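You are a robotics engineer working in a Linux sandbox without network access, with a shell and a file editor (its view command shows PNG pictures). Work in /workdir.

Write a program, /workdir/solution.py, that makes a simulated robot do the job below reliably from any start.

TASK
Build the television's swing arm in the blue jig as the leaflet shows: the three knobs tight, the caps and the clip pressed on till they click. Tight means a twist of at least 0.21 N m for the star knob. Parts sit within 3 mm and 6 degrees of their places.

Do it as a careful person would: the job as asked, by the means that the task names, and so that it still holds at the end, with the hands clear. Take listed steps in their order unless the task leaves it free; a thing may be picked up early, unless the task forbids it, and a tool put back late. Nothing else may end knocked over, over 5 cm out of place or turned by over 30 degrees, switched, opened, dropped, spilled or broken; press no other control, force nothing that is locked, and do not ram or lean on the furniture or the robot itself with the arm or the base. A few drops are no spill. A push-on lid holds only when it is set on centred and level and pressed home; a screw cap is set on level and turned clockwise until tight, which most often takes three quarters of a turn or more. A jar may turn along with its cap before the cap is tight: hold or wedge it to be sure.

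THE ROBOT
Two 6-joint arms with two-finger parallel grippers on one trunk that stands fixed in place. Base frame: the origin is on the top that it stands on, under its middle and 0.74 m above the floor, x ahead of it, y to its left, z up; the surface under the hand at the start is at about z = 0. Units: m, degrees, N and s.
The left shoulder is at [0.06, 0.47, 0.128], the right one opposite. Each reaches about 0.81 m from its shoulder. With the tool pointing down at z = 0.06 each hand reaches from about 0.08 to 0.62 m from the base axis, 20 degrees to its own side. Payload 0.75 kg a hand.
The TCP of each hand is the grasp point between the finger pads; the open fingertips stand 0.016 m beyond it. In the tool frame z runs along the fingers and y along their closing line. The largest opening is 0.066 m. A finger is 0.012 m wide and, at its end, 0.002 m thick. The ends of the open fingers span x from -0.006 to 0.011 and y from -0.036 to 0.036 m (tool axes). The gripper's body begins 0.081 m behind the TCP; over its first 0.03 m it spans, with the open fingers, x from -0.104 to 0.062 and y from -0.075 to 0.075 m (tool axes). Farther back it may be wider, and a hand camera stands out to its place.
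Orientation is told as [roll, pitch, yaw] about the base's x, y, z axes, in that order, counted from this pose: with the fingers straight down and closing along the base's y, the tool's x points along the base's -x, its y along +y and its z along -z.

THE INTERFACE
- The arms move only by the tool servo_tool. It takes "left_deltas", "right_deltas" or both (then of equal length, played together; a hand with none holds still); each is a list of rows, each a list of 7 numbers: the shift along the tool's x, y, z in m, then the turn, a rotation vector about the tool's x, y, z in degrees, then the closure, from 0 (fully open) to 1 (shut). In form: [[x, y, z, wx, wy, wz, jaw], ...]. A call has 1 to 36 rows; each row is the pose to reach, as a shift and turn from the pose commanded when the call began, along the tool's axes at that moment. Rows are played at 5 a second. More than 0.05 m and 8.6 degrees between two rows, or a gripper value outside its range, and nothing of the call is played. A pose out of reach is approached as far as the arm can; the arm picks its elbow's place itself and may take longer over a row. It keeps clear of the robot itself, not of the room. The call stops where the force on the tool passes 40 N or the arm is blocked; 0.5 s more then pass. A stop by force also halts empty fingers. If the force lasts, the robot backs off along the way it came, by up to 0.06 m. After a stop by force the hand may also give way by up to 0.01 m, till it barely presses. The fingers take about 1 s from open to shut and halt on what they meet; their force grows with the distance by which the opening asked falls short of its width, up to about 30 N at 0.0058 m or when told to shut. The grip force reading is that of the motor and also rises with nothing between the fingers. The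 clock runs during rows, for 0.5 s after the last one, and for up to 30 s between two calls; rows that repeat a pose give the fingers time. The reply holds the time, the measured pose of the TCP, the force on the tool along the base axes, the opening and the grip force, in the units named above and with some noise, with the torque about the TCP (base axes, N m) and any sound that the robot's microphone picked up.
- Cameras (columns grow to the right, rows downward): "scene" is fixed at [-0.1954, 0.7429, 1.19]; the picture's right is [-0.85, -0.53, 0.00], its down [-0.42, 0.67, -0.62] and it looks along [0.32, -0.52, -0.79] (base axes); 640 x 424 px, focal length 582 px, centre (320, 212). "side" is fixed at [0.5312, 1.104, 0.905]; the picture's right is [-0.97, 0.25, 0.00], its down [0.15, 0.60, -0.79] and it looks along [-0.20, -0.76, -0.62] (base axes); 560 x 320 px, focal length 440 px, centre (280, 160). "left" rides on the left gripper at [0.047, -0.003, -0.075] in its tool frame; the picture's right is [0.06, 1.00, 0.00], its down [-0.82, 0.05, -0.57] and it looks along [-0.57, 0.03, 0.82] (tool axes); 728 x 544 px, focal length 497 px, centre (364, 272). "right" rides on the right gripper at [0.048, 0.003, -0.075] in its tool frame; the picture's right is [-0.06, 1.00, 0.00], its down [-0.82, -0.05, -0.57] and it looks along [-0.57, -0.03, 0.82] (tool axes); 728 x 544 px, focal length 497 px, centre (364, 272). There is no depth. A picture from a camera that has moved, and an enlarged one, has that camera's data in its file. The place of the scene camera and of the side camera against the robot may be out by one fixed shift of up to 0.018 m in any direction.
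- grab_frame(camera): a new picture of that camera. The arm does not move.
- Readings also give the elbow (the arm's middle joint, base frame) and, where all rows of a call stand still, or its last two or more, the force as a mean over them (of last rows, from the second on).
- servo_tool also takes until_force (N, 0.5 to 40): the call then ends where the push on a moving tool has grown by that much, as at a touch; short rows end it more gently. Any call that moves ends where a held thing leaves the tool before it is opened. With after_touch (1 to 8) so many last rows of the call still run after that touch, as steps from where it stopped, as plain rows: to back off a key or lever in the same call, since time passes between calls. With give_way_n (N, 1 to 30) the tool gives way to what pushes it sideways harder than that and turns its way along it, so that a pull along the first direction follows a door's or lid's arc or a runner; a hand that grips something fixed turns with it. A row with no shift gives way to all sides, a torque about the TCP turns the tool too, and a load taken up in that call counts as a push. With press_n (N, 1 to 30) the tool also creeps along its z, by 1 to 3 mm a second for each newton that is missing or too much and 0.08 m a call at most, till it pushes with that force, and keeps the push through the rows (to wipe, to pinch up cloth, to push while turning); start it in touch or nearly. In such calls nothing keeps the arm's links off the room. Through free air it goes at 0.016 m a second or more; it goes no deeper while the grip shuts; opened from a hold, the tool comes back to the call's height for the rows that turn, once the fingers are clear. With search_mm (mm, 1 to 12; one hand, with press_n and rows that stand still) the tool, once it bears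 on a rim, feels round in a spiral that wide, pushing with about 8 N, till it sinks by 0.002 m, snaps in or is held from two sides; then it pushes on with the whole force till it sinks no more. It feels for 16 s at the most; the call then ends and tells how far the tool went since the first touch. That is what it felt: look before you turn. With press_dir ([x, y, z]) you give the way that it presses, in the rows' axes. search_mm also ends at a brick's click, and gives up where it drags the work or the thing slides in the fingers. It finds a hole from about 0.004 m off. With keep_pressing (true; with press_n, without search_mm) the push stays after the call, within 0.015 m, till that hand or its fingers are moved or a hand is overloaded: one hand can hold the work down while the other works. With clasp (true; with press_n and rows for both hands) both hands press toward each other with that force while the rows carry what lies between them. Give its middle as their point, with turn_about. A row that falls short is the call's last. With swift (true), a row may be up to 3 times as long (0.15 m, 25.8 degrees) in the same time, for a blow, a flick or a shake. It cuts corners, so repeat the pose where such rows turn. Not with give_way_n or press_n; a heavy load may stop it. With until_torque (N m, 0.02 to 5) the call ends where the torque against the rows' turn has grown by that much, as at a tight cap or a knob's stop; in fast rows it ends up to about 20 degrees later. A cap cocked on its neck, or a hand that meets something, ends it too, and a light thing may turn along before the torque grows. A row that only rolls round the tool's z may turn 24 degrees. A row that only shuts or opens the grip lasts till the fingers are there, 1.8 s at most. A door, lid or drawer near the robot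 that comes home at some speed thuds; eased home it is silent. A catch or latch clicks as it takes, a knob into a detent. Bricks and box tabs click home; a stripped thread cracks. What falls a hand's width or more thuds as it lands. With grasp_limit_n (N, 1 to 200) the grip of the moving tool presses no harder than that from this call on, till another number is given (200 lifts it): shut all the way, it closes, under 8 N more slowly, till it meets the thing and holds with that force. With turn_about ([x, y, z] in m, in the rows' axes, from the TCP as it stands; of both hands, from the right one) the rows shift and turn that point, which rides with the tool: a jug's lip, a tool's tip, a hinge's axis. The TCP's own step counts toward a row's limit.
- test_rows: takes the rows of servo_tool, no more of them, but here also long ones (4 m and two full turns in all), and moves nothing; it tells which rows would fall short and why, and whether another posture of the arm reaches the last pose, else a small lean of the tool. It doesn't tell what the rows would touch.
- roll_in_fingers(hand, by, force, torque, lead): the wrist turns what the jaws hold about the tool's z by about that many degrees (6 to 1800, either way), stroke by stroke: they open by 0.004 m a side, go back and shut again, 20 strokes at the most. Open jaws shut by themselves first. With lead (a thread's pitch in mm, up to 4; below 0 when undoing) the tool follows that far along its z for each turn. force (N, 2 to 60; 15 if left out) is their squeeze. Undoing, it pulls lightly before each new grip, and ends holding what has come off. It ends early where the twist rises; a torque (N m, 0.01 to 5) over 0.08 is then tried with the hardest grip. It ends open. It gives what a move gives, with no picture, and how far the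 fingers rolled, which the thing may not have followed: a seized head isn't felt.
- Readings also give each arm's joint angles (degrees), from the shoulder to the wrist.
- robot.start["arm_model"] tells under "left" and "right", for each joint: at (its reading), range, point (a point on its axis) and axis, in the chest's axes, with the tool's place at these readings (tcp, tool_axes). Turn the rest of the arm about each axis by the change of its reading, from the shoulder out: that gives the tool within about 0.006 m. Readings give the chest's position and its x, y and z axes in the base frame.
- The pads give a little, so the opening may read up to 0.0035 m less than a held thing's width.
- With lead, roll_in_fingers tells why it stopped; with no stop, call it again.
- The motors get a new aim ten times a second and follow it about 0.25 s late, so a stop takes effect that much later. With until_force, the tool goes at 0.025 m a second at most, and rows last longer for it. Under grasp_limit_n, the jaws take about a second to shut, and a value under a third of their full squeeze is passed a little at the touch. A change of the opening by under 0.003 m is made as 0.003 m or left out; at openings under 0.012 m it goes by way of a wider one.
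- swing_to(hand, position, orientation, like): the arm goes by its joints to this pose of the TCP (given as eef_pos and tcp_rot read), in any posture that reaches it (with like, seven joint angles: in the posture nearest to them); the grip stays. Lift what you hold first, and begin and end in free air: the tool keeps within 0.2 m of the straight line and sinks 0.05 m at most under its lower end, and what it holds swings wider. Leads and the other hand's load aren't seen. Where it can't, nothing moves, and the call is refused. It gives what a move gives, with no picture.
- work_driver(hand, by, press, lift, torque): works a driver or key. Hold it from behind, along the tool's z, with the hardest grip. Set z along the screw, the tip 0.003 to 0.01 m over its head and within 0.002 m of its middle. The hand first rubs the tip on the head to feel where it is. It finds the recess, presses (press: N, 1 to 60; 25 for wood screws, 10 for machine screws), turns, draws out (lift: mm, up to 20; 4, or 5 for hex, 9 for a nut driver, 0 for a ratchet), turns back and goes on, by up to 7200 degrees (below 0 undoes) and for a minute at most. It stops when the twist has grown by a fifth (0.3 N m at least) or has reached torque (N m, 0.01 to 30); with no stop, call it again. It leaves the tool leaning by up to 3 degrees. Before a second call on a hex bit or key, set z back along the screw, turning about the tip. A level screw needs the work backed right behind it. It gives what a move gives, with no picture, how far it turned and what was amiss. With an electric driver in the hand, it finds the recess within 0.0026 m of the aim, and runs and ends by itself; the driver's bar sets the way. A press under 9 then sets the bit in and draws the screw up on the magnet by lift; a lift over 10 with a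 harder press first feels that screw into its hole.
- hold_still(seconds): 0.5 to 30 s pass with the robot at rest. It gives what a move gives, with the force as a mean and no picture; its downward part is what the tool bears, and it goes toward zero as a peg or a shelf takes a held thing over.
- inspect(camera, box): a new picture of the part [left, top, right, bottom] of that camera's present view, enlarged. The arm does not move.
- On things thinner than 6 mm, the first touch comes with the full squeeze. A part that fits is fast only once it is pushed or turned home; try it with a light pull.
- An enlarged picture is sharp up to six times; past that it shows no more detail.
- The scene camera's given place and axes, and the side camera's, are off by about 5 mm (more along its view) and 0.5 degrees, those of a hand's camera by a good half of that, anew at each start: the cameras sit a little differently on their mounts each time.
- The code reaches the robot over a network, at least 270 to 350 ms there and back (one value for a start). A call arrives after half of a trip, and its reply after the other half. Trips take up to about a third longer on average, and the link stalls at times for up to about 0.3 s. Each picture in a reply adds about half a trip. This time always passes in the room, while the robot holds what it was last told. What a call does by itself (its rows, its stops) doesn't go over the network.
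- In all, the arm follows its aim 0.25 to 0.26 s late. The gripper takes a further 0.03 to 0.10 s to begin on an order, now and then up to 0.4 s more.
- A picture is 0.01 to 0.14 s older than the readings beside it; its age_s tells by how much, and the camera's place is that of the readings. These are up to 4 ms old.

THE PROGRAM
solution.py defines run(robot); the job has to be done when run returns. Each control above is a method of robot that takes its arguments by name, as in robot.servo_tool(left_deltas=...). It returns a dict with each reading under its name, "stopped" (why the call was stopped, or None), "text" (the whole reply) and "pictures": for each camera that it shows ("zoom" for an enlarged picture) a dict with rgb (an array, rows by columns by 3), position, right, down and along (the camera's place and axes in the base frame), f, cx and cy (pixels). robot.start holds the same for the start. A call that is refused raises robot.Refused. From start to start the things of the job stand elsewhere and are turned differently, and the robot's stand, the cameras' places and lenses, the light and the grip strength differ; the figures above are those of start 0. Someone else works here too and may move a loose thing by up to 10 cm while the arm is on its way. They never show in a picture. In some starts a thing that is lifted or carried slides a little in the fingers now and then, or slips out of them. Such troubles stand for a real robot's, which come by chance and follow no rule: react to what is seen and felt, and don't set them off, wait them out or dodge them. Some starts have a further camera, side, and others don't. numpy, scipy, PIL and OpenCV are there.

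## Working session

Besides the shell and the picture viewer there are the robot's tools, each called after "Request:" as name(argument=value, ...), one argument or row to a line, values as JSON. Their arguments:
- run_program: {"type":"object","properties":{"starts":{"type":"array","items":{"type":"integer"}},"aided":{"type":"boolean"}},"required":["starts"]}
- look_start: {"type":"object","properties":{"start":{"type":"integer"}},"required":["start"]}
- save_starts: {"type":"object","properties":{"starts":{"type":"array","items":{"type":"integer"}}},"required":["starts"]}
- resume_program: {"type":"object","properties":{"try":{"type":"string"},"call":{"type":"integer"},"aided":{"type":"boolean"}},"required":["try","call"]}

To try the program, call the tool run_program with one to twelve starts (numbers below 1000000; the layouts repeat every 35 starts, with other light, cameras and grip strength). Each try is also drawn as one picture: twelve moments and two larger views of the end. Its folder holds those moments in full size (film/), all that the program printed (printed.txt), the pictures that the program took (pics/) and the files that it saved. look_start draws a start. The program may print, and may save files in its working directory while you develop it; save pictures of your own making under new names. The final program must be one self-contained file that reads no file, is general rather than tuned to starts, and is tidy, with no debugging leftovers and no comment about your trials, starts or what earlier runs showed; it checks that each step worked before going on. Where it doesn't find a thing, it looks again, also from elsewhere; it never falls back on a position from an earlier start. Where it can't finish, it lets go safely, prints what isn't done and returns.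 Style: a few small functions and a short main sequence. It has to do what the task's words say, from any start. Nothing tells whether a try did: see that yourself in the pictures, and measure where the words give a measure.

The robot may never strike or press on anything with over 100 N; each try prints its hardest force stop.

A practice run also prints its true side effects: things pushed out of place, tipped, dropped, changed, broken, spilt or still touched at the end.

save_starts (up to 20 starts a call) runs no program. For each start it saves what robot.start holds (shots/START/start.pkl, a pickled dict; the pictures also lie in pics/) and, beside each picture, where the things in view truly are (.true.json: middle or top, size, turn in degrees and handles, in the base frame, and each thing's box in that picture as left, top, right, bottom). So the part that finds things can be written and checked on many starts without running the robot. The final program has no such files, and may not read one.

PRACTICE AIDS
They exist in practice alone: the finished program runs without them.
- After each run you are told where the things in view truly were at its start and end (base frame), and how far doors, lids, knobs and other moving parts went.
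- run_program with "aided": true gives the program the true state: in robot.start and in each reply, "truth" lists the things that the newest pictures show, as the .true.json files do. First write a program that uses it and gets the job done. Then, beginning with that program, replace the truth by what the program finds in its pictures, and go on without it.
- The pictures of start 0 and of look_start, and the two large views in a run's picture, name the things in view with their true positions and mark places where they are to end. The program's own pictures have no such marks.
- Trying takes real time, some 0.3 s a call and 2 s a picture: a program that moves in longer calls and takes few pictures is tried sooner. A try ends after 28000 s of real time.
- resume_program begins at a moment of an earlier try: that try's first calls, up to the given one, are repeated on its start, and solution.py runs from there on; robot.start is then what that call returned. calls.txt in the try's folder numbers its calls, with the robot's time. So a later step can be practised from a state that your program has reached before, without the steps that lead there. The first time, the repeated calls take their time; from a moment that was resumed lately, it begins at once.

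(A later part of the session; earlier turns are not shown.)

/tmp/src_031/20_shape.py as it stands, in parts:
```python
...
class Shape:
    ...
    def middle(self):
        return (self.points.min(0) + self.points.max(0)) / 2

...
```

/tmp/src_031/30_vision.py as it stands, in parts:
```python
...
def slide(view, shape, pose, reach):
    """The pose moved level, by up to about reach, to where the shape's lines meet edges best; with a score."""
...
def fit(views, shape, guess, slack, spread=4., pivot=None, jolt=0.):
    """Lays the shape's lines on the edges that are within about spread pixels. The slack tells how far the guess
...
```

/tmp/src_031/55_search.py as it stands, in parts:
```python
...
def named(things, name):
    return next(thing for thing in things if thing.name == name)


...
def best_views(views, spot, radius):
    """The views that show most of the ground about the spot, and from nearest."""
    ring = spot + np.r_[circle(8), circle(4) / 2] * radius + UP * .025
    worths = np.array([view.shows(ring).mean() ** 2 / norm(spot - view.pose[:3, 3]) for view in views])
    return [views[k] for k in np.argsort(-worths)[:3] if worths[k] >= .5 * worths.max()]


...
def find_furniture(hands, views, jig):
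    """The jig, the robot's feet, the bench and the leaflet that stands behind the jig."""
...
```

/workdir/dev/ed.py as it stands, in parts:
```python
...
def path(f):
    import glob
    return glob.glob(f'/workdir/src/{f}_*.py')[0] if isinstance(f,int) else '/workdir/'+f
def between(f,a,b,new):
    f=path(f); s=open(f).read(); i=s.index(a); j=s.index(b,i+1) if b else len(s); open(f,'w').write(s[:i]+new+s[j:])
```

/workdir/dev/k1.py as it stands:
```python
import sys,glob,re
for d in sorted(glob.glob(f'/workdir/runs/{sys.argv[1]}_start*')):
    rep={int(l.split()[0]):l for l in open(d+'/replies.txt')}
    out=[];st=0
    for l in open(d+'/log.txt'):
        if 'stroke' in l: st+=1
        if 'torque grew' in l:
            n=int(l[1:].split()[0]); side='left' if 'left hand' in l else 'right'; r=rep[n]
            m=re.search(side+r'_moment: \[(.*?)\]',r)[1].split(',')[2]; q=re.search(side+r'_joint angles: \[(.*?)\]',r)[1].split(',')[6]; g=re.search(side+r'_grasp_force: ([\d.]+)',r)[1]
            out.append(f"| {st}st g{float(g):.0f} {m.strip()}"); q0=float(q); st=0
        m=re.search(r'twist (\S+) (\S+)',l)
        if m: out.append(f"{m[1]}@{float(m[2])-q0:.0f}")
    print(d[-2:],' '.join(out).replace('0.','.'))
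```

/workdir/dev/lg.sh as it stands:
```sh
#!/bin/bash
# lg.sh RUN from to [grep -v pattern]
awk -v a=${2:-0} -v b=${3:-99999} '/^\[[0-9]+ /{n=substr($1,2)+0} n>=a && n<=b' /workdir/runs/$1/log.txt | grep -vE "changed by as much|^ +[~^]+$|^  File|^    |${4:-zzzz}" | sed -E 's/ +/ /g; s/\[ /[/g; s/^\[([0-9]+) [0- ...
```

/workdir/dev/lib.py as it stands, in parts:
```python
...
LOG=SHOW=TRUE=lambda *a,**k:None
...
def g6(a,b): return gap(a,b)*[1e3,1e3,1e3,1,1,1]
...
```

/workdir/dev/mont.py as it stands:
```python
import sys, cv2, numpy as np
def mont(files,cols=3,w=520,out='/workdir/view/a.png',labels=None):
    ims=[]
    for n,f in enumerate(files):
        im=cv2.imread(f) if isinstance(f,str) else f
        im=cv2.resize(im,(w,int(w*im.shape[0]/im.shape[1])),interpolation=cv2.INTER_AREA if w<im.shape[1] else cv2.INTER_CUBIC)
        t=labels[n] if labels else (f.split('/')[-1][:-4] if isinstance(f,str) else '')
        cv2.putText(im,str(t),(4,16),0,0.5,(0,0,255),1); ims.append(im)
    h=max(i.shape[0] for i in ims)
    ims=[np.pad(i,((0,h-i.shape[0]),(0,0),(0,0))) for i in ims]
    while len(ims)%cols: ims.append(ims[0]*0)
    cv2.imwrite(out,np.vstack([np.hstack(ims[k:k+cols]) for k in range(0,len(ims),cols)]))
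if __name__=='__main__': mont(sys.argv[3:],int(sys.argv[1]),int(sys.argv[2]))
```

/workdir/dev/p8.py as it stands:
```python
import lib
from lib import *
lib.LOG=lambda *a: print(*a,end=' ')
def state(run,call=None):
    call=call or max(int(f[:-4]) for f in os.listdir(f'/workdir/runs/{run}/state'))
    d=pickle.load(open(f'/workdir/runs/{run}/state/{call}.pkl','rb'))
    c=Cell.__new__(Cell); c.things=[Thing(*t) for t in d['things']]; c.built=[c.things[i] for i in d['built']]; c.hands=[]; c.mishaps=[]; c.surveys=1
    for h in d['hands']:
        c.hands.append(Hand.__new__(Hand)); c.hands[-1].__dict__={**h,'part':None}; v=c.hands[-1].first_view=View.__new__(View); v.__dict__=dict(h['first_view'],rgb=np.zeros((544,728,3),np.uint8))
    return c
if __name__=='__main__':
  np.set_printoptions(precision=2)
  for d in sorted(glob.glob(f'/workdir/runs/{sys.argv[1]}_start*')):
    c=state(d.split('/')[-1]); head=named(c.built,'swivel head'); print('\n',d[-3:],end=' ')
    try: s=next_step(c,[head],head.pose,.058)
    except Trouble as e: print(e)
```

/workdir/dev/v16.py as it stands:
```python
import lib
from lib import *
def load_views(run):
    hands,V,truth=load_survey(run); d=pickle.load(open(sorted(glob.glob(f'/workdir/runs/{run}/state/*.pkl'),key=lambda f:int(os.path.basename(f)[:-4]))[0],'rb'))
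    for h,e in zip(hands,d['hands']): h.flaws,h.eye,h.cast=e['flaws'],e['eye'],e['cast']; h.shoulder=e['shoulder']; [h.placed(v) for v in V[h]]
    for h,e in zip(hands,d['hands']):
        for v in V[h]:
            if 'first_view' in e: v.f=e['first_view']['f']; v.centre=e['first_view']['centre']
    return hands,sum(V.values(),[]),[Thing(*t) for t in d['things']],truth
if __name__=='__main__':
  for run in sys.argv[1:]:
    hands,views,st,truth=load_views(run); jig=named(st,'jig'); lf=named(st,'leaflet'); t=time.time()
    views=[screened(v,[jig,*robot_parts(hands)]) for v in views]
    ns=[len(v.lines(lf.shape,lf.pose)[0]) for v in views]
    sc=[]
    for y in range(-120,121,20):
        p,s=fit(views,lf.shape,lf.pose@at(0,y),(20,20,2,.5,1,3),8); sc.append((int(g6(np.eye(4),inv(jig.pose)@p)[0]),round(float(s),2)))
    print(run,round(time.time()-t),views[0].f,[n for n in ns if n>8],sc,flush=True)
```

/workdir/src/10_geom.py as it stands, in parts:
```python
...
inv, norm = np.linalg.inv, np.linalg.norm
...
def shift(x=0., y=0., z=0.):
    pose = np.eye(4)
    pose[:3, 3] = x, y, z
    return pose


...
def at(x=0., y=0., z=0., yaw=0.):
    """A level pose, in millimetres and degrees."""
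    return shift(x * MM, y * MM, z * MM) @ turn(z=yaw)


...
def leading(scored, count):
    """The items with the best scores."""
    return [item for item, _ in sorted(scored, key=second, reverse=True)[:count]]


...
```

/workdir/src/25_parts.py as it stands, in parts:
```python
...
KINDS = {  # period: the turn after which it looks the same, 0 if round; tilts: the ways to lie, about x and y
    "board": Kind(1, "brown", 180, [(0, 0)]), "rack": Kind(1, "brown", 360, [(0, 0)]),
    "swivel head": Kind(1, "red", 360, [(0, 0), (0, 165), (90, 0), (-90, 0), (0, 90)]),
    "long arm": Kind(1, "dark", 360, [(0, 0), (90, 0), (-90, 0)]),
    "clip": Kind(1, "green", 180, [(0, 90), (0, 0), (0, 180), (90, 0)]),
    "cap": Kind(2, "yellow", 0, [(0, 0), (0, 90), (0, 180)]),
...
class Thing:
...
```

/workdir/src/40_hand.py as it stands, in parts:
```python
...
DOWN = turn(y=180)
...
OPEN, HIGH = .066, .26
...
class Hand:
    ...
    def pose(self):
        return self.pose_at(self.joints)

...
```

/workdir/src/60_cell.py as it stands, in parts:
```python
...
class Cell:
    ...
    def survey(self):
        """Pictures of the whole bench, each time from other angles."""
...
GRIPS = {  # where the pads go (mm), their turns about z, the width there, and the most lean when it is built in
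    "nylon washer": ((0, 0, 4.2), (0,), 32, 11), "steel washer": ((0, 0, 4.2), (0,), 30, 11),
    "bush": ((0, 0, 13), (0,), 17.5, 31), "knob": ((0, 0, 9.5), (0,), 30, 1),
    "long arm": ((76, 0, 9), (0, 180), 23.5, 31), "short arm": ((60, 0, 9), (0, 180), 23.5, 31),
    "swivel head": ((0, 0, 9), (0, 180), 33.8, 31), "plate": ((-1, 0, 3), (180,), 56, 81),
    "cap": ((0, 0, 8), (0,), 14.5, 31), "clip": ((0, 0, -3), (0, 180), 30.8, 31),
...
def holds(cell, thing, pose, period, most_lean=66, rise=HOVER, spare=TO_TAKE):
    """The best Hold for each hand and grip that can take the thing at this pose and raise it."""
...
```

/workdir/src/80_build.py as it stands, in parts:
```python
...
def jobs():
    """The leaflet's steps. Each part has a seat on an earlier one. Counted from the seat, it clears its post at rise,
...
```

View /workdir/view/a.png

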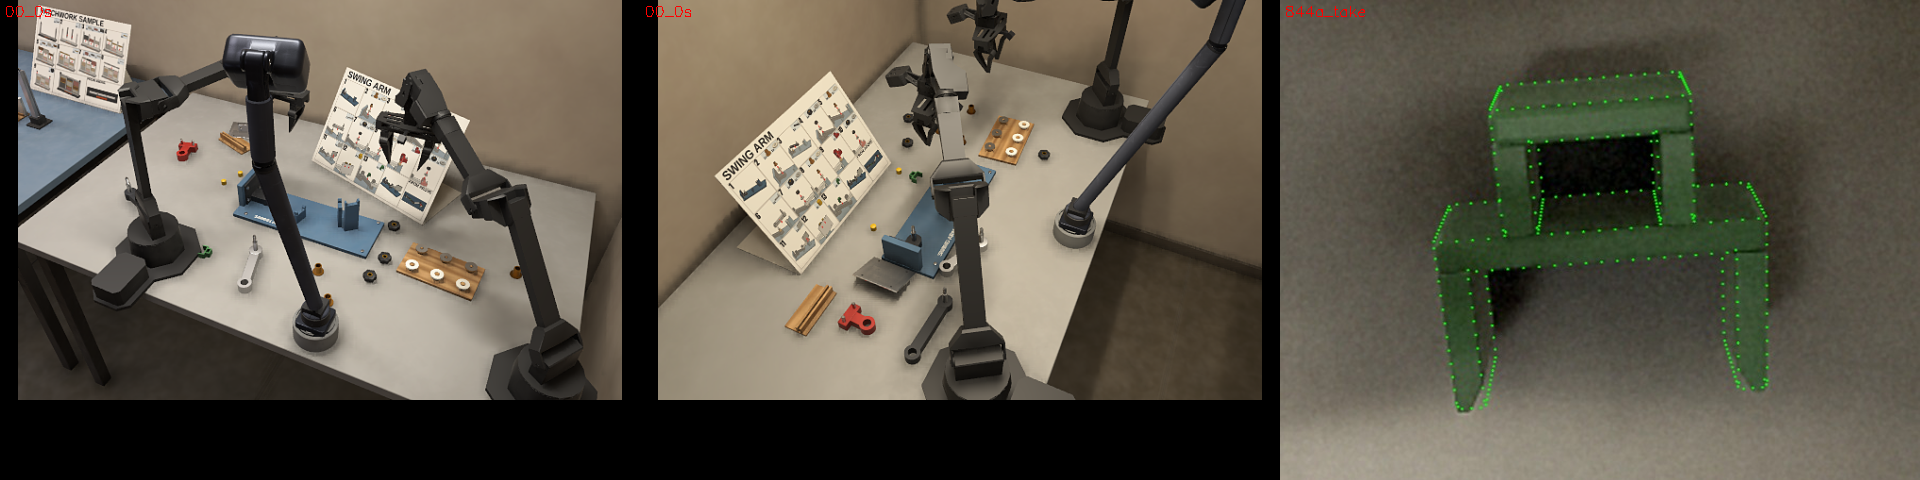

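```bash
cd /workdir/dev; cat > p10.py <<'E'
import lib
from lib import *
from p8 import state
lib.LOG=lambda *a:None
seen={}
for d in sorted(glob.glob('/workdir/runs/0[23]*_start*'))[::-1]:
    run=d.split('/')[-1]; k=int(run.split('start')[1])%35
    if glob.glob(d+'/state/*.pkl'): seen.setdefault(k,run)
for k in sorted(seen)[int(sys.argv[1])::2]:
    run=seen[k]; call=min(int(f[:-4]) for f in os.listdir(f'/workdir/runs/{run}/state'))
    c=lib.state(run,call); out=[]
    for h in c.hands: h.home=shift(.3, h.shoulder[1] * .95, HIGH) @ DOWN
    fut=[c.built[0]]
    for job in jobs(): fut.append(Thing(job.name,named(fut,job.base).pose@job.seat))
    small=[t for t in c.things if t.name in('clip','cap','knob','bush')]
    base=[t for t in c.things if t.name not in GRIPS]
    for t in small:
        n={'clip':19,'cap':17,'knob':15,'bush':12}[t.name]
        ws=[]
        for extra in ([],fut[1:n]):
            c.things=base+extra+[t]
            ws.append(round(max([h.worth for h in holds(c,t,t.pose,KINDS[t.name].period).values()],default=-99),1))
        if ws[1]<ws[0]-.3: out.append((t.name,t.middle[:2].round(2).tolist(),*map(float,ws)))
    print(k,run,out,flush=True)
E
export OMP_NUM_THREADS=1; python3 p10.py 0 >/tmp/a0 2>&1 & python3 p10.py 1 >/tmp/a1 2>&1; wait; cat /tmp/a0 /tmp/a1 | sort -n | cut -c1-250
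```

```text
0 031_start0 []
1 029_start1 []
2 032_start37 []
3 033_start38 []
4 033_start39 []
5 033_start40 []
6 031_start6 []
7 033_start42 []
8 029_start8 []
9 024_start9 []
10 033_start45 []
11 031_start11 []
12 033_start47 []
13 033_start48 [('clip', [0.45, -0.01], -0.4, -99.0)]
14 031_start14 []
15 033_start50 []
16 031_start16 []
17 033_start52 []
18 025_start18 []
19 024_start19 []
20 024_start20 []
21 031_start21 []
23 024_start23 []
24 031_start24 []
25 031_start25 []
26 033_start61 []
27 024_start27 []
28 031_start28 []
29 025_start29 []
30 031_start30 []
31 033_start66 []
32 031_start32 []
33 031_start33 []
34 033_start69 []
```

```bash
cd /workdir/dev; cp -r ../src /tmp/src_033; cat > /tmp/e.py <<'E'
from ed import *
between('55_search.py','    views = best_views(views, behind[:3, 3], .15)','\n\n\ndef find_washers','''    tries = [slide(view, leaflet, behind @ at(0, y, 0, yaw), .06) for view in best_views(views, behind[:3, 3], .15)
             for y in (-100, 0, 100) for yaw in range(-30, 31, 3)]
    guesses = leading(tries, 24)
    for _ in range(3):  # Its printed columns look like its ends.
        pose, score = max((fit(views, leaflet, guess, (20, 20, 2, .5, 1, 3), 8) for guess in guesses), key=second)
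        guesses = [pose @ at(0, y) for y in range(-100, 101, 20)]
    LOG('leaflet', score, g6(np.eye(4), inv(jig) @ pose))  #D
    return things + [Thing("bench", jig @ at(145, 28)), Thing("leaflet", pose)]''')
E
cat ed.py; PYTHONPATH=. python3 /tmp/e.py; grep -n "def find_furniture" -A20 ../src/55_search.py
cat > v17.py <<'E'
import lib
from lib import *
from v16 import load_views
runs=[d.split('/')[-1] for d in sorted(glob.glob('/workdir/runs/0[23]*_start*')) if glob.glob(d+'/state/*.pkl') and os.path.exists(d+'/survey.pkl')]
for run in runs[int(sys.argv[1])::2]:
    hands,views,st,truth=load_views(run); t=time.time()
    lib.LOG=lambda n,s,g: print(int(run.split('start')[1])%35,run[:3],round(float(s),2),g[[0,1,5]].round().astype(int).tolist(),f'{time.time()-t:.0f}s',end=' ;\n',flush=True)
    find_furniture(hands,views,named(st,'jig').pose)
E
export OMP_NUM_THREADS=1; python3 v17.py 0 >/tmp/a0 2>&1 & python3 v17.py 1 >/tmp/a1 2>&1; wait; cat /tmp/a0 /tmp/a1 | sort -n | tr '\n' ' '
```

```text
def sub(f,a,b,c=1):
    f=path(f); s=open(f).read(); assert a in s,(f,a); open(f,'w').write(s.replace(a,b,c))
def path(f):
    import glob
    return glob.glob(f'/workdir/src/{f}_*.py')[0] if isinstance(f,int) else '/workdir/'+f
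def between(f,a,b,new):
    f=path(f); s=open(f).read(); i=s.index(a); j=s.index(b,i+1) if b else len(s); open(f,'w').write(s[:i]+new+s[j:])
133:def find_furniture(hands, views, jig):
134-    """The jig, the robot's feet, the bench and the leaflet that stands behind the jig."""
135-    things = [Thing("jig", jig), *robot_parts(hands)]
136-    views = [screened(view, things) for view in views]
137-    leaflet, behind = SHAPES["leaflet"], jig @ at(130, 215, 0, 90)
138-    views = best_views(views, behind[:3, 3], .15)
139-    tries = [slide(view, leaflet, behind @ at(0, y, 0, yaw), .06) for view in views for y in (-100, 0, 100) for yaw in range(-12, 13, 3)]
140-    fits = [fit(views, leaflet, pose, (20, 20, 2, .5, 1, 3), 8) for pose, _ in sorted(tries, key=second)[-6:]]
141-    return things + [Thing("bench", jig @ at(145, 28)), Thing("leaflet", max(fits, key=second)[0])]
142-
143-
144-def find_washers(views, board):
145-    """The washers on the board's pegs: a row of white nylon ones and a row of steel ones."""
146-    ways = []
147-    for yaw in (0, 180):
148-        places = [(name, carry(board.pose @ turn(z=yaw), np.array([x, y, 18]) * MM)) for x in (-64, 0, 64)
149-                  for name, y in (("nylon washer", 32), ("steel washer", -32))]
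150-        finds = [(name, *recognise(views, name, spot, .006, [(0, 0)])) for name, spot in places]
151-        ways.append(([Thing(name, pose) for name, pose, score in finds if score > .5], sum(score for *_, score in finds)))
152-        LOG('washers', np.round([f[2] for f in finds], 2))  #D
153-    return max(ways, key=second)[0]Traceback (most recent call last):
  File "/tmp/e.py", line 2, in <module>
    between('55_search.py','    views = best_views(views, behind[:3, 3], .15)','\n\n\ndef find_washers','''    tries = [slide(view, leaflet, behind @ at(0, y, 0, yaw), .06) for view in best_views(views, behind[:3, 3], .15)
    ~~~~~~~^^^^^^^^^^^^^^^^^^^^^^^^^^^^^^^^^^^^^^^^^^^^^^^^^^^^^^^^^^^^^^^^^^^^^^^^^^^^^^^^^^^^^^^^^^^^^^^^^^^^^^^^^^^^^^^^^^^^^^^^^^^^^^^^^^^^^^^^^^^^^^^^^^^^^^^^^^^^^^^^^^^^^^^^^^^^^^^^^^^^^^^^^^^^^^^^^^^^^^^^^^^^^^^^^^^
                 for y in (-100, 0, 100) for yaw in range(-30, 31, 3)]
                 ^^^^^^^^^^^^^^^^^^^^^^^^^^^^^^^^^^^^^^^^^^^^^^^^^^^^^
    ...<4 lines>...
        LOG('leaflet', score, g6(np.eye(4), inv(jig) @ pose))  #D
        ^^^^^^^^^^^^^^^^^^^^^^^^^^^^^^^^^^^^^^^^^^^^^^^^^^^^^^^^^
        return things + [Thing("bench", jig @ at(145, 28)), Thing("leaflet", pose)]''')
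        ^^^^^^^^^^^^^^^^^^^^^^^^^^^^^^^^^^^^^^^^^^^^^^^^^^^^^^^^^^^^^^^^^^^^^^^^^^^^^^^
  File "/workdir/dev/ed.py", line 7, in between
    f=path(f); s=open(f).read(); i=s.index(a); j=s.index(b,i+1) if b else len(s); open(f,'w').write(s[:i]+new+s[j:])
                 ~~~~^^^
FileNotFoundError: [Errno 2] No such file or directory: '/workdir/55_search.py'
```

```bash
cd /workdir/dev; sed -i "s/between('55_search.py'/between(55/" /tmp/e.py; PYTHONPATH=. python3 /tmp/e.py
export OMP_NUM_THREADS=1; python3 v17.py 0 >/tmp/a0 2>&1 & python3 v17.py 1 >/tmp/a1 2>&1; wait; cat /tmp/a0 /tmp/a1 | sort -n | tr '\n' ' '
```

```text
0 031 0.9 [146, 211, 82] 13s ; 1 025 0.92 [100, 207, 90] 12s ; 1 029 0.91 [99, 207, 90] 12s ; 2 025 0.83 [139, 211, 94] 11s ; 2 032 0.87 [139, 211, 94] 10s ; 3 028 0.86 [142, 219, 90] 11s ; 3 033 0.84 [142, 219, 90] 10s ; 4 025 0.92 [255, 217, 92] 11s ; 4 033 0.93 [255, 217, 92] 10s ; 5 033 0.89 [127, 198, 87] 11s ; 6 025 0.9 [97, 214, 89] 10s ; 6 031 0.9 [97, 214, 89] 10s ; 7 033 0.91 [146, 216, 91] 11s ; 8 029 0.86 [133, 217, 91] 12s ; 9 024 0.91 [122, 220, 91] 11s ; 10 025 0.87 [211, 220, 88] 11s ; 10 033 0.85 [211, 220, 88] 10s ; 11 024 0.8 [16, 215, 89] 12s ; 11 031 0.84 [16, 215, 89] 12s ; 12 033 0.78 [145, 207, 91] 13s ; 13 024 0.76 [28, 202, 89] 13s ; 13 033 0.81 [28, 203, 89] 13s ; 14 031 0.83 [111, 222, 88] 13s ; 15 024 0.73 [142, 221, 92] 11s ; 15 033 0.86 [142, 221, 92] 12s ; 16 025 0.85 [114, 189, 89] 12s ; 16 031 0.85 [114, 189, 89] 12s ; 17 024 0.83 [115, 230, 91] 12s ; 17 033 0.85 [115, 230, 91] 12s ; 18 025 0.73 [126, 231, 90] 12s ; 19 024 0.83 [172, 225, 94] 11s ; 20 024 0.83 [119, 209, 88] 11s ; 21 031 0.87 [144, 216, 87] 11s ; 23 024 0.84 [152, 221, 90] 12s ; 24 030 0.78 [219, 168, 70] 13s ; 24 031 0.78 [219, 168, 70] 14s ; 25 031 0.77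 [128, 224, 91] 11s ; 26 024 0.84 [154, 225, 93] 10s ; 26 033 0.82 [154, 225, 93] 12s ; 27 024 0.84 [140, 222, 94] 10s ; 28 031 0.79 [222, 192, 93] 12s ; 29 025 0.93 [46, 217, 87] 12s ; 30 031 0.9 [130, 224, 87] 10s ; 31 025 0.79 [136, 209, 90] 12s ; 31 033 0.86 [136, 209, 90] 13s ; 32 031 0.71 [176, 210, 90] 10s ; 33 031 0.85 [147, 204, 82] 12s ; 34 025 0.89 [137, 196, 97] 11s ; 34 033 0.93 [137, 196, 97] 12s ; 
```

```bash
cd /workdir; grep -h -A1 "\] askew" runs/033_start*/log.txt | grep -v "^--" | paste - - | cut -c1-150; for d in runs/033_start*; do grep -h -B1 "SAVED 0 built" $d/log.txt | head -1 | sed 's/.*)\] //'; done | tr '\n' ' '; dev/lg.sh 033_start42 903 925 | cut -c1-160; python3 dev/k1.py 033 | cut -c1-200
```

```text
[839 2064s] askew 1.377	[839 2064s]   TRUE swivel head [0.337, -0.242, 0.119] -139.0 tilt 0 [0.099, 0.139] 
[882 2213s] askew 1.2186	[882 2213s]   TRUE swivel head [0.336, -0.043, 0.119] -139.0 tilt 0 [0.099, 0.139] 
[907 2209s] askew 3.7501	[907 2209s]   TRUE swivel head [0.287, -0.042, 0.119] -138.0 tilt 0 [0.1, 0.139] 
[918 2228s] askew 2.1941	[918 2228s]   TRUE swivel head [0.287, -0.042, 0.119] -138.0 tilt 0 [0.1, 0.139] 
[869 2113s] askew -0.014	[869 2113s]   TRUE swivel head [0.337, -0.043, 0.119] -138.0 tilt 0 [0.1, 0.139] 
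[743 1772s] askew 1.0168	[743 1772s]   TRUE swivel head [0.288, -0.291, 0.119] -139.0 tilt 0 [0.1, 0.139] 
[930 2310s] askew -0.7331	[930 2310s]   TRUE swivel head [0.338, -0.042, 0.119] -140.0 tilt 0 [0.099, 0.139] 
[863 2085s] askew 0.3929	[863 2085s]   TRUE swivel head [0.337, -0.141, 0.119] -140.0 tilt 0 [0.099, 0.139] 
[989 2354s] askew 2.1088	[989 2354s]   TRUE swivel head [0.338, -0.042, 0.119] -138.0 tilt 0 [0.1, 0.139] 
[922 2262s] askew 3.9603	[922 2262s]   TRUE swivel head [0.335, -0.044, 0.119] -134.0 tilt 0 [0.099, 0.139] 
[900 2201s] askew 1.0471	[900 2201s]   TRUE swivel head [0.288, -0.092, 0.119] -139.0 tilt 0 [0.099, 0.139] 
[829 1941s] askew 0.5717	[829 1941s]   TRUE swivel head [0.339, -0.142, 0.119] -141.0 tilt 0 [0.1, 0.139] 
[338.4   6.4   0.   -0.   -0.  -90.2] [338.2 204.    0.    0.    0.  -89.9] [287.9  52.8   0.    0.    0.  -89.7] [287.6 205.5   0.    0.    0.  -90. ] [338.5 206.7   0.   -0.   -0.  -90.1] [288.6 -43.5   0.    0.    0.  -90. ] [335.6 201.2   0.    0.    0.  -89.5] [338.5 108.2   0.   -0.   -0.  -90.4] [337.7 204.4   0.    0.    0.  -89.9] [339.8 207.4   0.   -0.   -0.  -90.1] [288.5 154.2   0.    0.    0.  -89.9] [338.4 105.7   0.    0.    0.  -90. ] 903 SAVED 19 built
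903 step swivel head right -0.56 final [0.302 -0.029 0.099] 5.0 [0.302 -0.029 0.099] 5.0 [59.683 36.864 55.601 0.873 95.076 19.807]
903 vantage [(0, 0, 1.06)]
907 a_stack 0.5793 [-0.2 1. -0.1 0.1 -1. 3.8]
907 askew 3.7501
907 TRUE swivel head [0.287, -0.042, 0.119] -138.0 tilt 0 [0.1, 0.139] 
910 stage [-0.9 -0.6 5.6 0.3 -0.2 -0.2]
913 width 0.0333 [-0.7 -0.7 -0.4 0.4 -0.4 -0.3]
916 step swivel head right -0.56 final [0.302 -0.029 0.099] 5.0 [0.302 -0.029 0.099] 5.0 [59.683 36.864 55.601 0.873 95.076 19.807]
916 vantage [(0, 18, 1.01)]
918 a_stack 0.4917 [-1.4 0. -0.1 -1. -0.1 2.2]
918 askew 2.1941
918 TRUE swivel head [0.287, -0.042, 0.119] -138.0 tilt 0 [0.1, 0.139] Traceback (most recent call last):
  File "/workdir/dev/k1.py", line 12, in <module>
    if m: out.append(f"{m[1]}@{float(m[2])-q0:.0f}")
                                           ^^
NameError: name 'q0' is not defined
```

```bash
cd /workdir; cat src/40_hand.py
```

```text
# ---------------------------------------------------------------- the arms

DOWN = turn(y=180)
TIP, PAD = at(4, 0, 15.5), at(2.5, 0, 10.5)
OPEN, HIGH = .066, .26
UPPER_ARM, FOREARM, WRIST = (.05955, .3), .3, .1997
JOINT_RANGE = np.array([[-140, -75, 22, -165, 12, -170], [140, 66, 160, 165, 122, 170]])
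TRAIL = np.array([[.17, 1.5, .35, .2, .7, .15], [-.17, .1, -.55, -.2, .1, -.15]])  # turning back, turning on
JOINT_STEP = np.array([5., 3.5, 5., 8., 8., 8.])


def forward(joints):
    """The tool's pose from the shoulder."""
    waist, shoulder, elbow, roll, bend, twist = joints
    return (turn(z=waist) @ turn(y=shoulder) @ shift(UPPER_ARM[0], 0, UPPER_ARM[1]) @ turn(y=elbow - 90)
            @ shift(FOREARM) @ turn(x=roll) @ turn(y=bend) @ turn(x=twist) @ shift(WRIST) @ turn(y=90))


def inverse(pose):
    """The joint angles for a tool pose from the shoulder; out of reach, the elbow comes out straight."""
    wrist = pose[:3, 3] - WRIST * pose[:3, 2]
    upper, crank, span = np.hypot(*UPPER_ARM), np.arctan2(*UPPER_ARM), norm(wrist)
    spread = np.arccos(np.clip([(upper ** 2 + span ** 2 - FOREARM ** 2) / (2 * upper * span),
                                (upper ** 2 + FOREARM ** 2 - span ** 2) / (2 * upper * FOREARM)], -1, 1))
    waist, shoulder, elbow = np.degrees([np.arctan2(wrist[1], wrist[0]),
                                         np.arctan2(norm(wrist[:2]), wrist[2]) - spread[0] - crank,
                                         np.pi - spread[1] + crank])
    rest = turn(y=90 - shoulder - elbow) @ turn(z=-waist) @ pose
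    return np.r_[waist, shoulder, elbow, np.degrees([np.arctan2(rest[1, 2], -rest[2, 2]),
                                                     np.arccos(np.clip(rest[0, 2], -1, 1)),
                                                     np.arctan2(rest[0, 1], -rest[0, 0])])]


class Hand:
    """One arm. Poses are true ones: the readings put right by the arm's flaws."""

    def __init__(self, robot, side):
        self.robot, self.side = robot, side
        self.shoulder = np.add(robot.start["chest position"], robot.start["arm_model"][side]["point"][1])
        self.flaws, self.cast = np.zeros(12), np.ones(3)
        self.home = shift(.3, self.shoulder[1] * .95, HIGH) @ DOWN
        self.part = self.held = self.gripped = None
        self.opening, self.sounds = OPEN, ""
        self.note(robot.start)
        self.aim = self.joints - (0, 0, 0, 0, .4, 0)
        self.first_view = View(robot.grab_frame(camera=side)["pictures"][side])
        self.eye = self.mount = inv(shift(*self.shoulder) @ forward(self.joints)) @ self.first_view.pose

    def note(self, reply):
        pose = shift(*(reply[self.side + "_eef_pos"] - self.shoulder))
        pose[:3, :3] = Rotation.from_euler("xyz", reply[self.side + "_tcp_rot"], degrees=True).as_matrix()
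        self.joints, self.width = inverse(pose @ DOWN), reply[self.side + "_width"]
        self.force = np.array(reply[self.side + "_ft_force"])  #D
        self.twist = reply[self.side + "_moment"][2]
        self.sounds += reply["text"].partition("heard:")[2].partition("\n")[0]
        return reply

    def pose_at(self, joints):
        return shift(*(self.shoulder + self.flaws[6:9] * MM)) @ forward(joints + self.flaws[:6])

    def joints_for(self, pose):
        return inverse(shift(*-(self.shoulder + self.flaws[6:9] * MM)) @ pose) - self.flaws[:6]

    @property
    def pose(self):
        return self.pose_at(self.joints)

    @property
    def away(self):
        return norm(gap(self.pose, self.home)[:3]) > .05

    def oddness(self):
        """The flaws, and the error that they leave at rest, in units of what is usual."""
        rest = inverse(shift(.3, 0, .08) @ DOWN)
        error = (forward(rest + self.flaws[:6]) - forward(rest))[:3, 3] / MM + self.flaws[6:9]
        return np.r_[self.flaws[:6] / (.7, .7, .7, 3, 3, 3), error / 4, self.flaws[9:] / .4]

    def leeway(self, pose):
        """The degrees left to the nearest joint limit at this pose; below zero it is out of reach."""
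        joints = self.joints_for(pose)
        return min((joints - JOINT_RANGE[0]).min(), (JOINT_RANGE[1] - joints).min())

    def nearest(self, pose):
        """What comes of the pose when the joints keep to their ranges."""
        return self.pose_at(np.clip(self.joints_for(pose), *JOINT_RANGE))

    def raised(self, pose, height):
        """The joint angles that lift the pose to the height, drawn in and tipped as far as their ranges ask."""
        inward, start = unit((self.shoulder - pose[:3, 3]) * (1, 1, 0)), self.joints_for(pose)
        least, most = np.minimum(JOINT_RANGE[0], start), np.maximum(JOINT_RANGE[1], start)
        ways = (self.joints_for(shift(*(UP * max(height - pose[2, 3], 0) + inward * pull)) @ pose) for pull in np.arange(0, .2, .003))
        return np.clip(next((joints for joints in ways if joints[2] >= least[2]), start), least, most)

    def ascent(self, pose, height):
        """The joint angles of the way from the pose up to the height."""
        return [self.raised(pose, level) for level in (*np.arange(pose[2, 3], height - .005, .015), height)]

    def rise(self, depth):
        return self.follow(self.ascent(self.pose, self.pose[2, 3] + depth), .5)

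    def look(self):
        view = View(self.robot.grab_frame(camera=self.side)["pictures"][self.side])
        view.joints = self.joints = inverse(shift(*-self.shoulder) @ view.pose @ inv(self.mount))
        view.hand, view.fingers = self, finger_shape(self.width, .8)
        return self.placed(view)

    def preview(self, pose):
        """A view that tells what would be in sight with the hand at this pose."""
        view = copy.copy(self.first_view)
        view.joints, view.fingers = self.joints_for(pose), finger_shape(self.width, 3)
        return self.placed(view)

    def placed(self, view):
        """Gives a picture of this hand the camera pose that is now believed in."""
        tool = self.pose_at(view.joints)
        view.pose, view.screens = tool @ turn(*self.flaws[9:]) @ self.eye, [Thing("fingers", tool, view.fingers)]
        return view

    def play(self, aims, **options):
        """One call of servo_tool through these joint angles."""
        back = inv(forward(self.aim))
        rows = [[*gap(np.eye(4), back @ forward(aim)).tolist(), float(1 - self.opening / OPEN)] for aim in aims]
        try:
            reply = self.note(self.robot.servo_tool(**{self.side + "_deltas": rows}, **options))
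        except self.robot.Refused as refusal:
            raise Trouble(f"a move was refused ({refusal})") from refusal
        self.aim = self.joints if reply["stopped"] else aims[-1]
        if self.part:
            self.part.move_to(self.pose @ self.held)
            if "left the tool" in reply["text"] or self.width < self.gripped - .006:
                thing, self.part = self.part, None
                raise Lost(thing)
        return reply

    def line(self, start, goal):
        count = int(max(abs(gap(start, goal)) / ([.015] * 3 + [5] * 3))) + 1
        return [self.joints_for(nudged(start, gap(start, goal) * k / count)) for k in range(1, count + 1)]

    def rows_along(self, route, pace, trail):
        """Aims that lead through the route's joint angles, easing in and out, and ahead of the joints' friction."""
        route = np.array([self.joints, *route])
        leads = [self.aim - self.joints]
        for step in np.diff(route, axis=0):
            share = np.minimum(abs(step) / .3, 1)
            leads.append(leads[-1] * (1 - share) - share * np.where(step > 0, trail[1], trail[0]))
        aims = route + leads
        poses = [forward(aim) for aim in aims]
        steps = np.array([gap(a, b) for a, b in zip(poses, poses[1:])])
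        cost = np.c_[abs(np.diff(aims, axis=0)) / JOINT_STEP, norm(steps[:, :3], axis=1) / .042,
                     norm(steps[:, 3:], axis=1) / 7.8].max(1) + 1e-6
        ease = np.arange(int(cost.sum() / pace + min(2.9, 1 + cost.sum() / pace))) + 1
        speeds = np.minimum(np.minimum(ease, ease[::-1]), 2.5)
        marks = np.cumsum(speeds) / speeds.sum() * cost.sum()
        return np.array([np.interp(marks, np.r_[0, np.cumsum(cost)], column) for column in aims.T]).T, leads[-1]

    def follow(self, route, pace=1., free=True, tries=3):
        """Goes through the route; tells whether no stop came. A free move also shows where the aim truly lies."""
        trail = TRAIL.copy()
        trail[0, 1] += np.interp(norm(forward(route[-1])[:2, 3]), (.47, .55), (0, .3))
        aims, lead = self.rows_along(route, pace, trail)
        for row in range(0, len(aims), 21):
            stop = self.play(aims[row:row + 21])["stopped"]
            if stop:  # A stretched arm's friction can pass for a push.
                rest = route[np.argmin(norm(route - self.joints, axis=1)):]
                return tries > 1 and "force" in stop and self.joints[2] < 55 and self.follow(rest, pace * .7, free, tries - 1)
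        if free:
            trailing = np.isclose(-lead, trail, atol=.02).any(0) & (pace < .3)
            self.aim = np.where(trailing, self.joints + lead, np.clip(self.aim, *(self.joints - trail)))
        return True

    def swing(self, goal):
        """Goes to the pose by the joints."""
        if not any(self.follow(np.linspace(self.joints, self.joints_for(goal), 13)[1:], pace) for pace in (1, .5, .3)):
            raise Trouble(f"the {self.side} arm is held up")

    def glide(self, goal, free=True):
        """Goes straight and slowly to the pose."""
        if self.leeway(goal) < -4:
            raise Trouble(f"the {self.side} hand does not reach")
        return self.follow(self.line(self.pose, goal), .2, free)

    def nod(self, depth):
        """The turn of the shoulder that sinks the hand by the depth. It moves in jerks, so it does best alone."""
        return np.eye(6)[1] * np.degrees(depth / norm(self.pose[:2, 3] - self.shoulder[:2]))

    def dip(self, height):
        """Sinks to the height, if it is above it; tells whether no stop came."""
        return all(self.pose[2, 3] < height + MM or self.follow([self.joints + self.nod(self.pose[2, 3] - height)], .2)
                   for _ in range(3))

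    def descend(self, goal, heights, allowed=1.5 * MM):
        """Comes down to the pose in stages, each of which makes up for the last one's miss; tells whether it got there."""
        top = shift(z=-heights[-1]) @ self.pose_at(self.joints_for(goal) - self.nod(heights[-1]))
        if not all(self.glide(shift(z=height) @ top) for height in heights):
            return False
        LOG('  stage', g6(top, self.pose))  #D
        for growth in (1, 1.5):
            miss = gap(top, self.pose)
            if norm(miss[:2]) > allowed * growth and miss[2] > 2 * MM:
                self.glide(shift(*.3 * miss[:2], min(miss[2], heights[-1])) @ top)
                LOG('  again', g6(top, self.pose))  #D
        return norm(gap(top, self.pose)[:2]) < allowed + 4 * MM and self.dip(goal[2, 3])

    def wiggle(self, depth):
        """Sinks by the depth while the wrist makes small circles."""
        shares = np.linspace(0, 1, 31)[1:, None]
        aims = self.aim + shares * self.nod(depth)
        aims[:, 3:5] += np.tile(circle(5)[:, :2], (6, 1)) * np.degrees(.0028 / WRIST) * np.minimum(.4 + .7 * shares, 7 - 7 * shares)
        self.play(aims)

    def lower(self, depth, force):
        """Goes straight down by the depth, or until it bears with about that force."""
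        aims = [inverse(shift(z=-down) @ forward(self.aim)) for down in np.linspace(0, depth, int(abs(depth) / .004) + 2)]
        self.play(aims[1:], until_force=force)

    def press(self, force, seconds=2., **options):
        """Pushes straight down. A last small step ends in a stop, which takes the push off."""
        direction = -forward(self.aim)[2, :3]
        reply = self.play([self.aim] * int(5 * seconds), press_n=force, press_dir=direction.tolist(), **options)
        LOG('  pressed', self.pose[:3, 3] * 1000, self.force, reply.get(self.side + '_mean force'))  #D
        for _ in range(4):
            if not reply["stopped"]:
                reply = self.play([inverse(shift(z=-.003) @ forward(self.aim))], until_force=.5)
                LOG('  eased', self.pose[:3, 3] * 1000, self.force)  #D

    def roll(self, angle, step=20., **options):
        """Turns the hand clockwise about its own axis. Gives the reply."""
        return self.play(np.linspace(self.aim, self.aim + (0, 0, 0, 0, 0, angle), int(abs(angle) / step) + 2)[1:], **options)

    def set_jaws(self, opening, **options):
        self.opening = min(max(opening, 0.), OPEN)
        self.play([self.aim], **options)
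        return self.width
```

```bash
cd /workdir; grep -E "TRUE (swivel|telev|short)|SAVED 1[0-9]|tip up" runs/033_start61/log.txt | cut -c1-130 | tail -32; dev/lg.sh 033_start61 690 730 | cut -c1-150 | grep -v TRUE
```

```text
[329 770s]   TRUE short arm [0.282, 0.041, 0.172] -64.0 tilt 0 [0.137, 0.207] 
[340 797s]   TRUE short arm [0.328, 0.02, 0.106] -63.0 tilt 0 [0.07, 0.141] 
[344 805s]   TRUE short arm [0.328, 0.02, 0.106] -63.0 tilt 0 [0.07, 0.141] ERR [-1.6 -2.1  1.2]
[476 1094s] SAVED 10 built
[501 1159s] SAVED 11 built
[526 1222s] SAVED 12 built
[538 1255s]   TRUE swivel head [0.172, -0.001, 0.062] -90.0 tilt 1 [0.041, 0.082] 
[555 1290s]   TRUE swivel head [0.376, -0.053, 0.183] -140.0 tilt 1 [0.163, 0.204] 
[565 1320s]   TRUE swivel head [0.336, -0.043, 0.12] -139.0 tilt 1 [0.099, 0.14] 
[569 1327s]   TRUE swivel head [0.336, -0.044, 0.12] -139.0 tilt 2 [0.099, 0.141] ERR [-1.8 -3.5  1.6]
[569 1327s] SAVED 13 built
[594 1389s] SAVED 14 built
[652 1531s] SAVED 15 built
[693 1650s]   TRUE television plate [0.184, -0.006, 0.064] 179.0 tilt 90 [0.051, 0.077] 
[708 1682s]   TRUE television plate [0.302, -0.076, 0.165] -139.0 tilt 1 [0.116, 0.213] 
[718 1708s]   TRUE television plate [0.313, -0.063, 0.147] -141.0 tilt 4 [0.098, 0.197] 
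[720 1722s]   TRUE television plate [0.315, -0.06, 0.141] -141.0 tilt 1 [0.092, 0.19] 
[723 1730s]   TRUE television plate [0.315, -0.061, 0.134] -141.0 tilt 1 [0.085, 0.183] 
[726 1736s]   TRUE television plate [0.315, -0.06, 0.133] -141.0 tilt 2 [0.083, 0.182] 
[730 1743s]   TRUE television plate [0.314, -0.061, 0.13] -140.0 tilt 2 [0.082, 0.179] ERR [-0.5 -1.   0.5]
[730 1743s] SAVED 16 built
[766 1844s] SAVED 17 built
[853 2089s] SAVED 18 built
[918 2251s] SAVED 19 built
[922 2262s]   TRUE swivel head [0.335, -0.044, 0.119] -134.0 tilt 0 [0.099, 0.139] 
690 width 0.0557 [2.3 0.3 -1. -0.4 -0.1 -0. ]
693 a_held 0.6525 [0.1 -0.1 -0.1 0.3 0.6 -0. ]
695 stage [0.1 0.7 5.1 -0.4 -0. 0. ]
696 laid [0.3 0.3 -1.5 -0.5 -0.1 0. ]
698 step plate left -3.42 final [0.186 -0.01 0.017] 30.0 [0.318 -0.057 0.121] 60.0 [-46.5 56.034 38.241 -56.367 94.411 -88.906]
700 a_take 0.6854 [0.6 1. -1.9 -0. -0.3 -0.1]
702 stage [-0.3 -0.2 5.6 -0.4 -0.1 -0.3]
704 width 0.0557 [-0.1 0.2 -1.3 -0. -0.1 0. ]
705 tool 9.8803 59.9528 0.0017
705 vantage [(20, 0, 1.89)]
708 a_held 0.7234 [-0.3 0.1 0.8 0.3 -3.8 -0. ]
708 tool 8.8612 63.7139 0.0018
708 b_work 0.6163 [-0.3 -0. 0.1 0.1 -0.4 -0. ]
711 stage [0.9 0.4 3.2 0. -0.1 0.5]
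712 again [0.2 0.5 10. -0.5 -0.4 -0.5]
715 wiggled [-1.4 -1.1 1.8 -1.3 1. -0.8]
716 pressed [324.611 -51.619 145.372] [-9.6 9.4 6.2] [-9.71, 10.8, 5.74]
717 eased [324.546 -51.828 145.165] [6.4 -6.7 1.4]
717 down [-1.5 -1.3 17.7 -1.3 0.9 -0.9]
718 a_held 0.6966 [0. -0. -0. 0. -0. 0.1]
718 DOWN plate [-1.4 -1. 17.8 -1.5 0.9 -0.9]
719 STOPPED  it sank and bears again, or is held from two sides
719 pressed [326.425 -49.471 138.146] [-8.5 9.6 -1.9] [-1.44, 2.37, 5.49]
719 down search [0.4 1. 10.8 -2.5 0.9 -1. ]
720 a_held 0.6516 [0.4 0. -0.7 -0.5 -3. -0.5]
720 DOWN plate [0.5 1.7 11.6 -0.2 -1.1 -1.2]
721 pressed [326.418 -49.554 131.163] [2.4 -0.4 5.7] [3.0, -2.37, 4.26]
722 eased [326.417 -49.741 131.279] [-16.6 18.1 -2.9]
722 down [0.8 1. 4.6 -0.3 -1.4 -1. ]
723 a_held 0.7148 [0.2 -0.4 -0.4 -0.5 -0.1 -0.4]
723 DOWN plate [1.2 1.1 5.3 0.1 -1.1 -1.4]
724 pressed [326.344 -49.501 129.303] [5.3 -4.3 5.5] [1.32, -0.52, 3.85]
725 eased [326.276 -49.679 129.74 ] [-17.7 16.7 -1.9]
725 down [1.1 0.9 3.4 -0.1 -1.3 -1.4]
726 a_held 0.7174 [-0. 0. 0. -0. -0.1 -0. ]
726 DOWN plate [0.9 1.2 3.6 -0.1 -1.3 -1.4]
728 vantage [(0, 0, 1.94)]
730 a_stack 0.5602 [-0.6 0.6 0.2 0.8 -0.9 -0.5]
730 b_sits 0.6829 [0.3 0.6 -0. 0.7 -2.1 0.4] [0.68, 0.68, 0.25]
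730 SAVED 16 built
730 step cap right -1.52 final [0.206 0.106 -0. ] 10.1817 [0.33 -0.072 0.129] 10.0 [54.572 34.349 55.409 1.972 100.567 16.31 ]
```

```bash
cd /workdir; dev/lg.sh 033_start61 766 853 | cut -c1-130 | grep -v -E "TRUE|tool |eased|stage|vantage" ; dev/lg.sh 033_start61 730 918 | grep "TRUE cap" | cut -c1-60 | tail -12
```

```text
766 SAVED 17 built
766 step cap left -1.98 final [0.501 0.288 0.001] 14.5322 [0.305 -0.043 0.129] 15.0 [-61.328 38.721 49.069 -6.223 83.663 -144.179]
771 a_take 0.937 [-0.5 -0. 3. 0.1 -0.1 0.1]
777 width 0.0141 [-1.2 -0.2 -2. 0. 0.1 -0.5]
781 a_held 0.908 [0.2 -0.2 0.3 0.3 -0.6 0.4]
781 b_work 0.6974 [-0.2 0.4 -0.4 0.3 -0.4 0.5]
785 again [1. 2.2 8.4 0. -0. 0.1]
786 again [0.7 1.8 8.3 -0.1 -0. 0.1]
790 wiggled [2.6 -1.6 2.2 -0.6 0.1 0.1]
791 pressed [307.797 -39.394 155.577] [-4.9 18.7 -0.5] [1.71, 7.85, 9.46]
792 down [1.8 -0.9 11.3 0.1 0.6 0.1]
793 a_held 0.8776 [0.1 0.1 -0.4 -0.6 -0.2 -1. ]
793 DOWN cap [1.7 -0.8 11.7 0.4 1.4 0.9]
794 pressed [308.821 -29.676 149.954] [3.8 -7.1 5. ] [2.93, -3.63, 7.24]
795 down search [2.1 9.1 8.1 0.1 1.2 1.4]
796 a_held 0.8824 [-0.1 -0.1 -0.3 0.2 -1.1 0.2]
796 DOWN cap [2.1 9.2 9.7 1. 0.8 1.2]
799 a_held 0.8846 [0.2 -0.1 -0. 0.4 0.7 0.6]
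799 b_work 0.5425 [-1.8 -2.5 -0.5 0. 0.3 3.3]
803 again [1.8 2.5 7.3 0.1 0.1 0.3]
804 again [1.7 2.2 7.2 0.1 0. 0.3]
808 wiggled [4.5 -0.9 3. -0.3 -0.6 -0.1]
809 pressed [308.419 -41.843 155.461] [10.1 -6. 17. ] [0.84, 10.8, 8.96]
810 down [4.8 -1.3 11.8 0.2 -0.2 -0.1]
811 a_held 0.8514 [-0.2 0.2 0.1 -0.4 -0.6 -0.6]
811 DOWN cap [4.5 -0.9 11.8 0.8 0.3 0.3]
814 a_held 0.907 [-0. -0. 0.1 0.2 0. 0.2]
814 b_work 0.7286 [-1.4 -3.3 -0.2 -0. -0.3 4.9]
818 again [2.7 1.1 4.3 0.1 -0.2 0.2]
819 again [2.1 1.2 3.4 -0. 0.1 0.1]
823 wiggled [2.6 0.8 2. -0.4 0.3 -0.1]
824 pressed [306.686 -40.302 155.055] [-5.1 19.4 -0.7] [-0.27, 10.97, 8.15]
825 down [2.6 1.6 11.1 0.1 0.6 0.4]
826 a_held 0.8665 [-2.4 0. 0.2 -0. -9. 0.3]
826 DOWN cap [2.6 3.9 10.5 9. -0.3 0.1]
829 a_held 0.8664 [-0.1 0.1 0.3 -0.7 -0. 0.7]
829 b_work 0.725 [-1.8 -3.5 -0.3 -0.3 -0.2 5.3]
834 wiggled [1.5 -0.3 1.8 -0.4 0.4 0.1]
835 pressed [305.63 -42.213 155.335] [-1.7 9.6 6.2] [-0.67, 6.86, 8.85]
836 down [1.8 -1. 10.8 -0.5 0.3 0. ]
837 a_held 0.8643 [-0.9 -0.2 -1.9 0.2 -8. 0.7]
837 DOWN cap [2.1 0.6 12.1 7.3 -0.8 -0.4]
838 STOPPED  it sank and bears again, or is held from two sides
838 pressed [303.792 -40.083 148.136] [3.9 -4.9 4.7] [4.69, -4.73, 7.29]
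838 down search [0.5 2.8 5. 6.5 -1.2 1.1]
839 a_held 0.8463 [0.1 0.4 -0.5 -0.7 -1.5 -2. ]
839 DOWN cap [-0.2 3. 5.7 8.1 0.3 2.4]
843 a_stack 0.6709 [-1.7 -3.4 0.2 -0.1 -0.1 6. ]
843 b_sits 0.9564 [0. 0.2 1.1 -1. -0.2 -0. ] [0.96, 0.96, 0.95]
847 again [-0.3 0.1 4.8 -0.2 -0.3 -0.1]
851 SOUND heard: snap
851 pressed [310.516 -36.348 156.259] [5.3 -3.9 28.3] [5.71, -3.95, 23.16]
852 snaps 1 25.0 [2. 0.1 13.7 -25.2 5.7 -25.5]
853 SAVED 18 built
853 step clip left -5.2 [0.428 0.096 0.008] 0.6927 [0.17 -0. 0.008] 0.0 [-76.898 35.439 78.703 3.394 68.847 -20.38 ]
```

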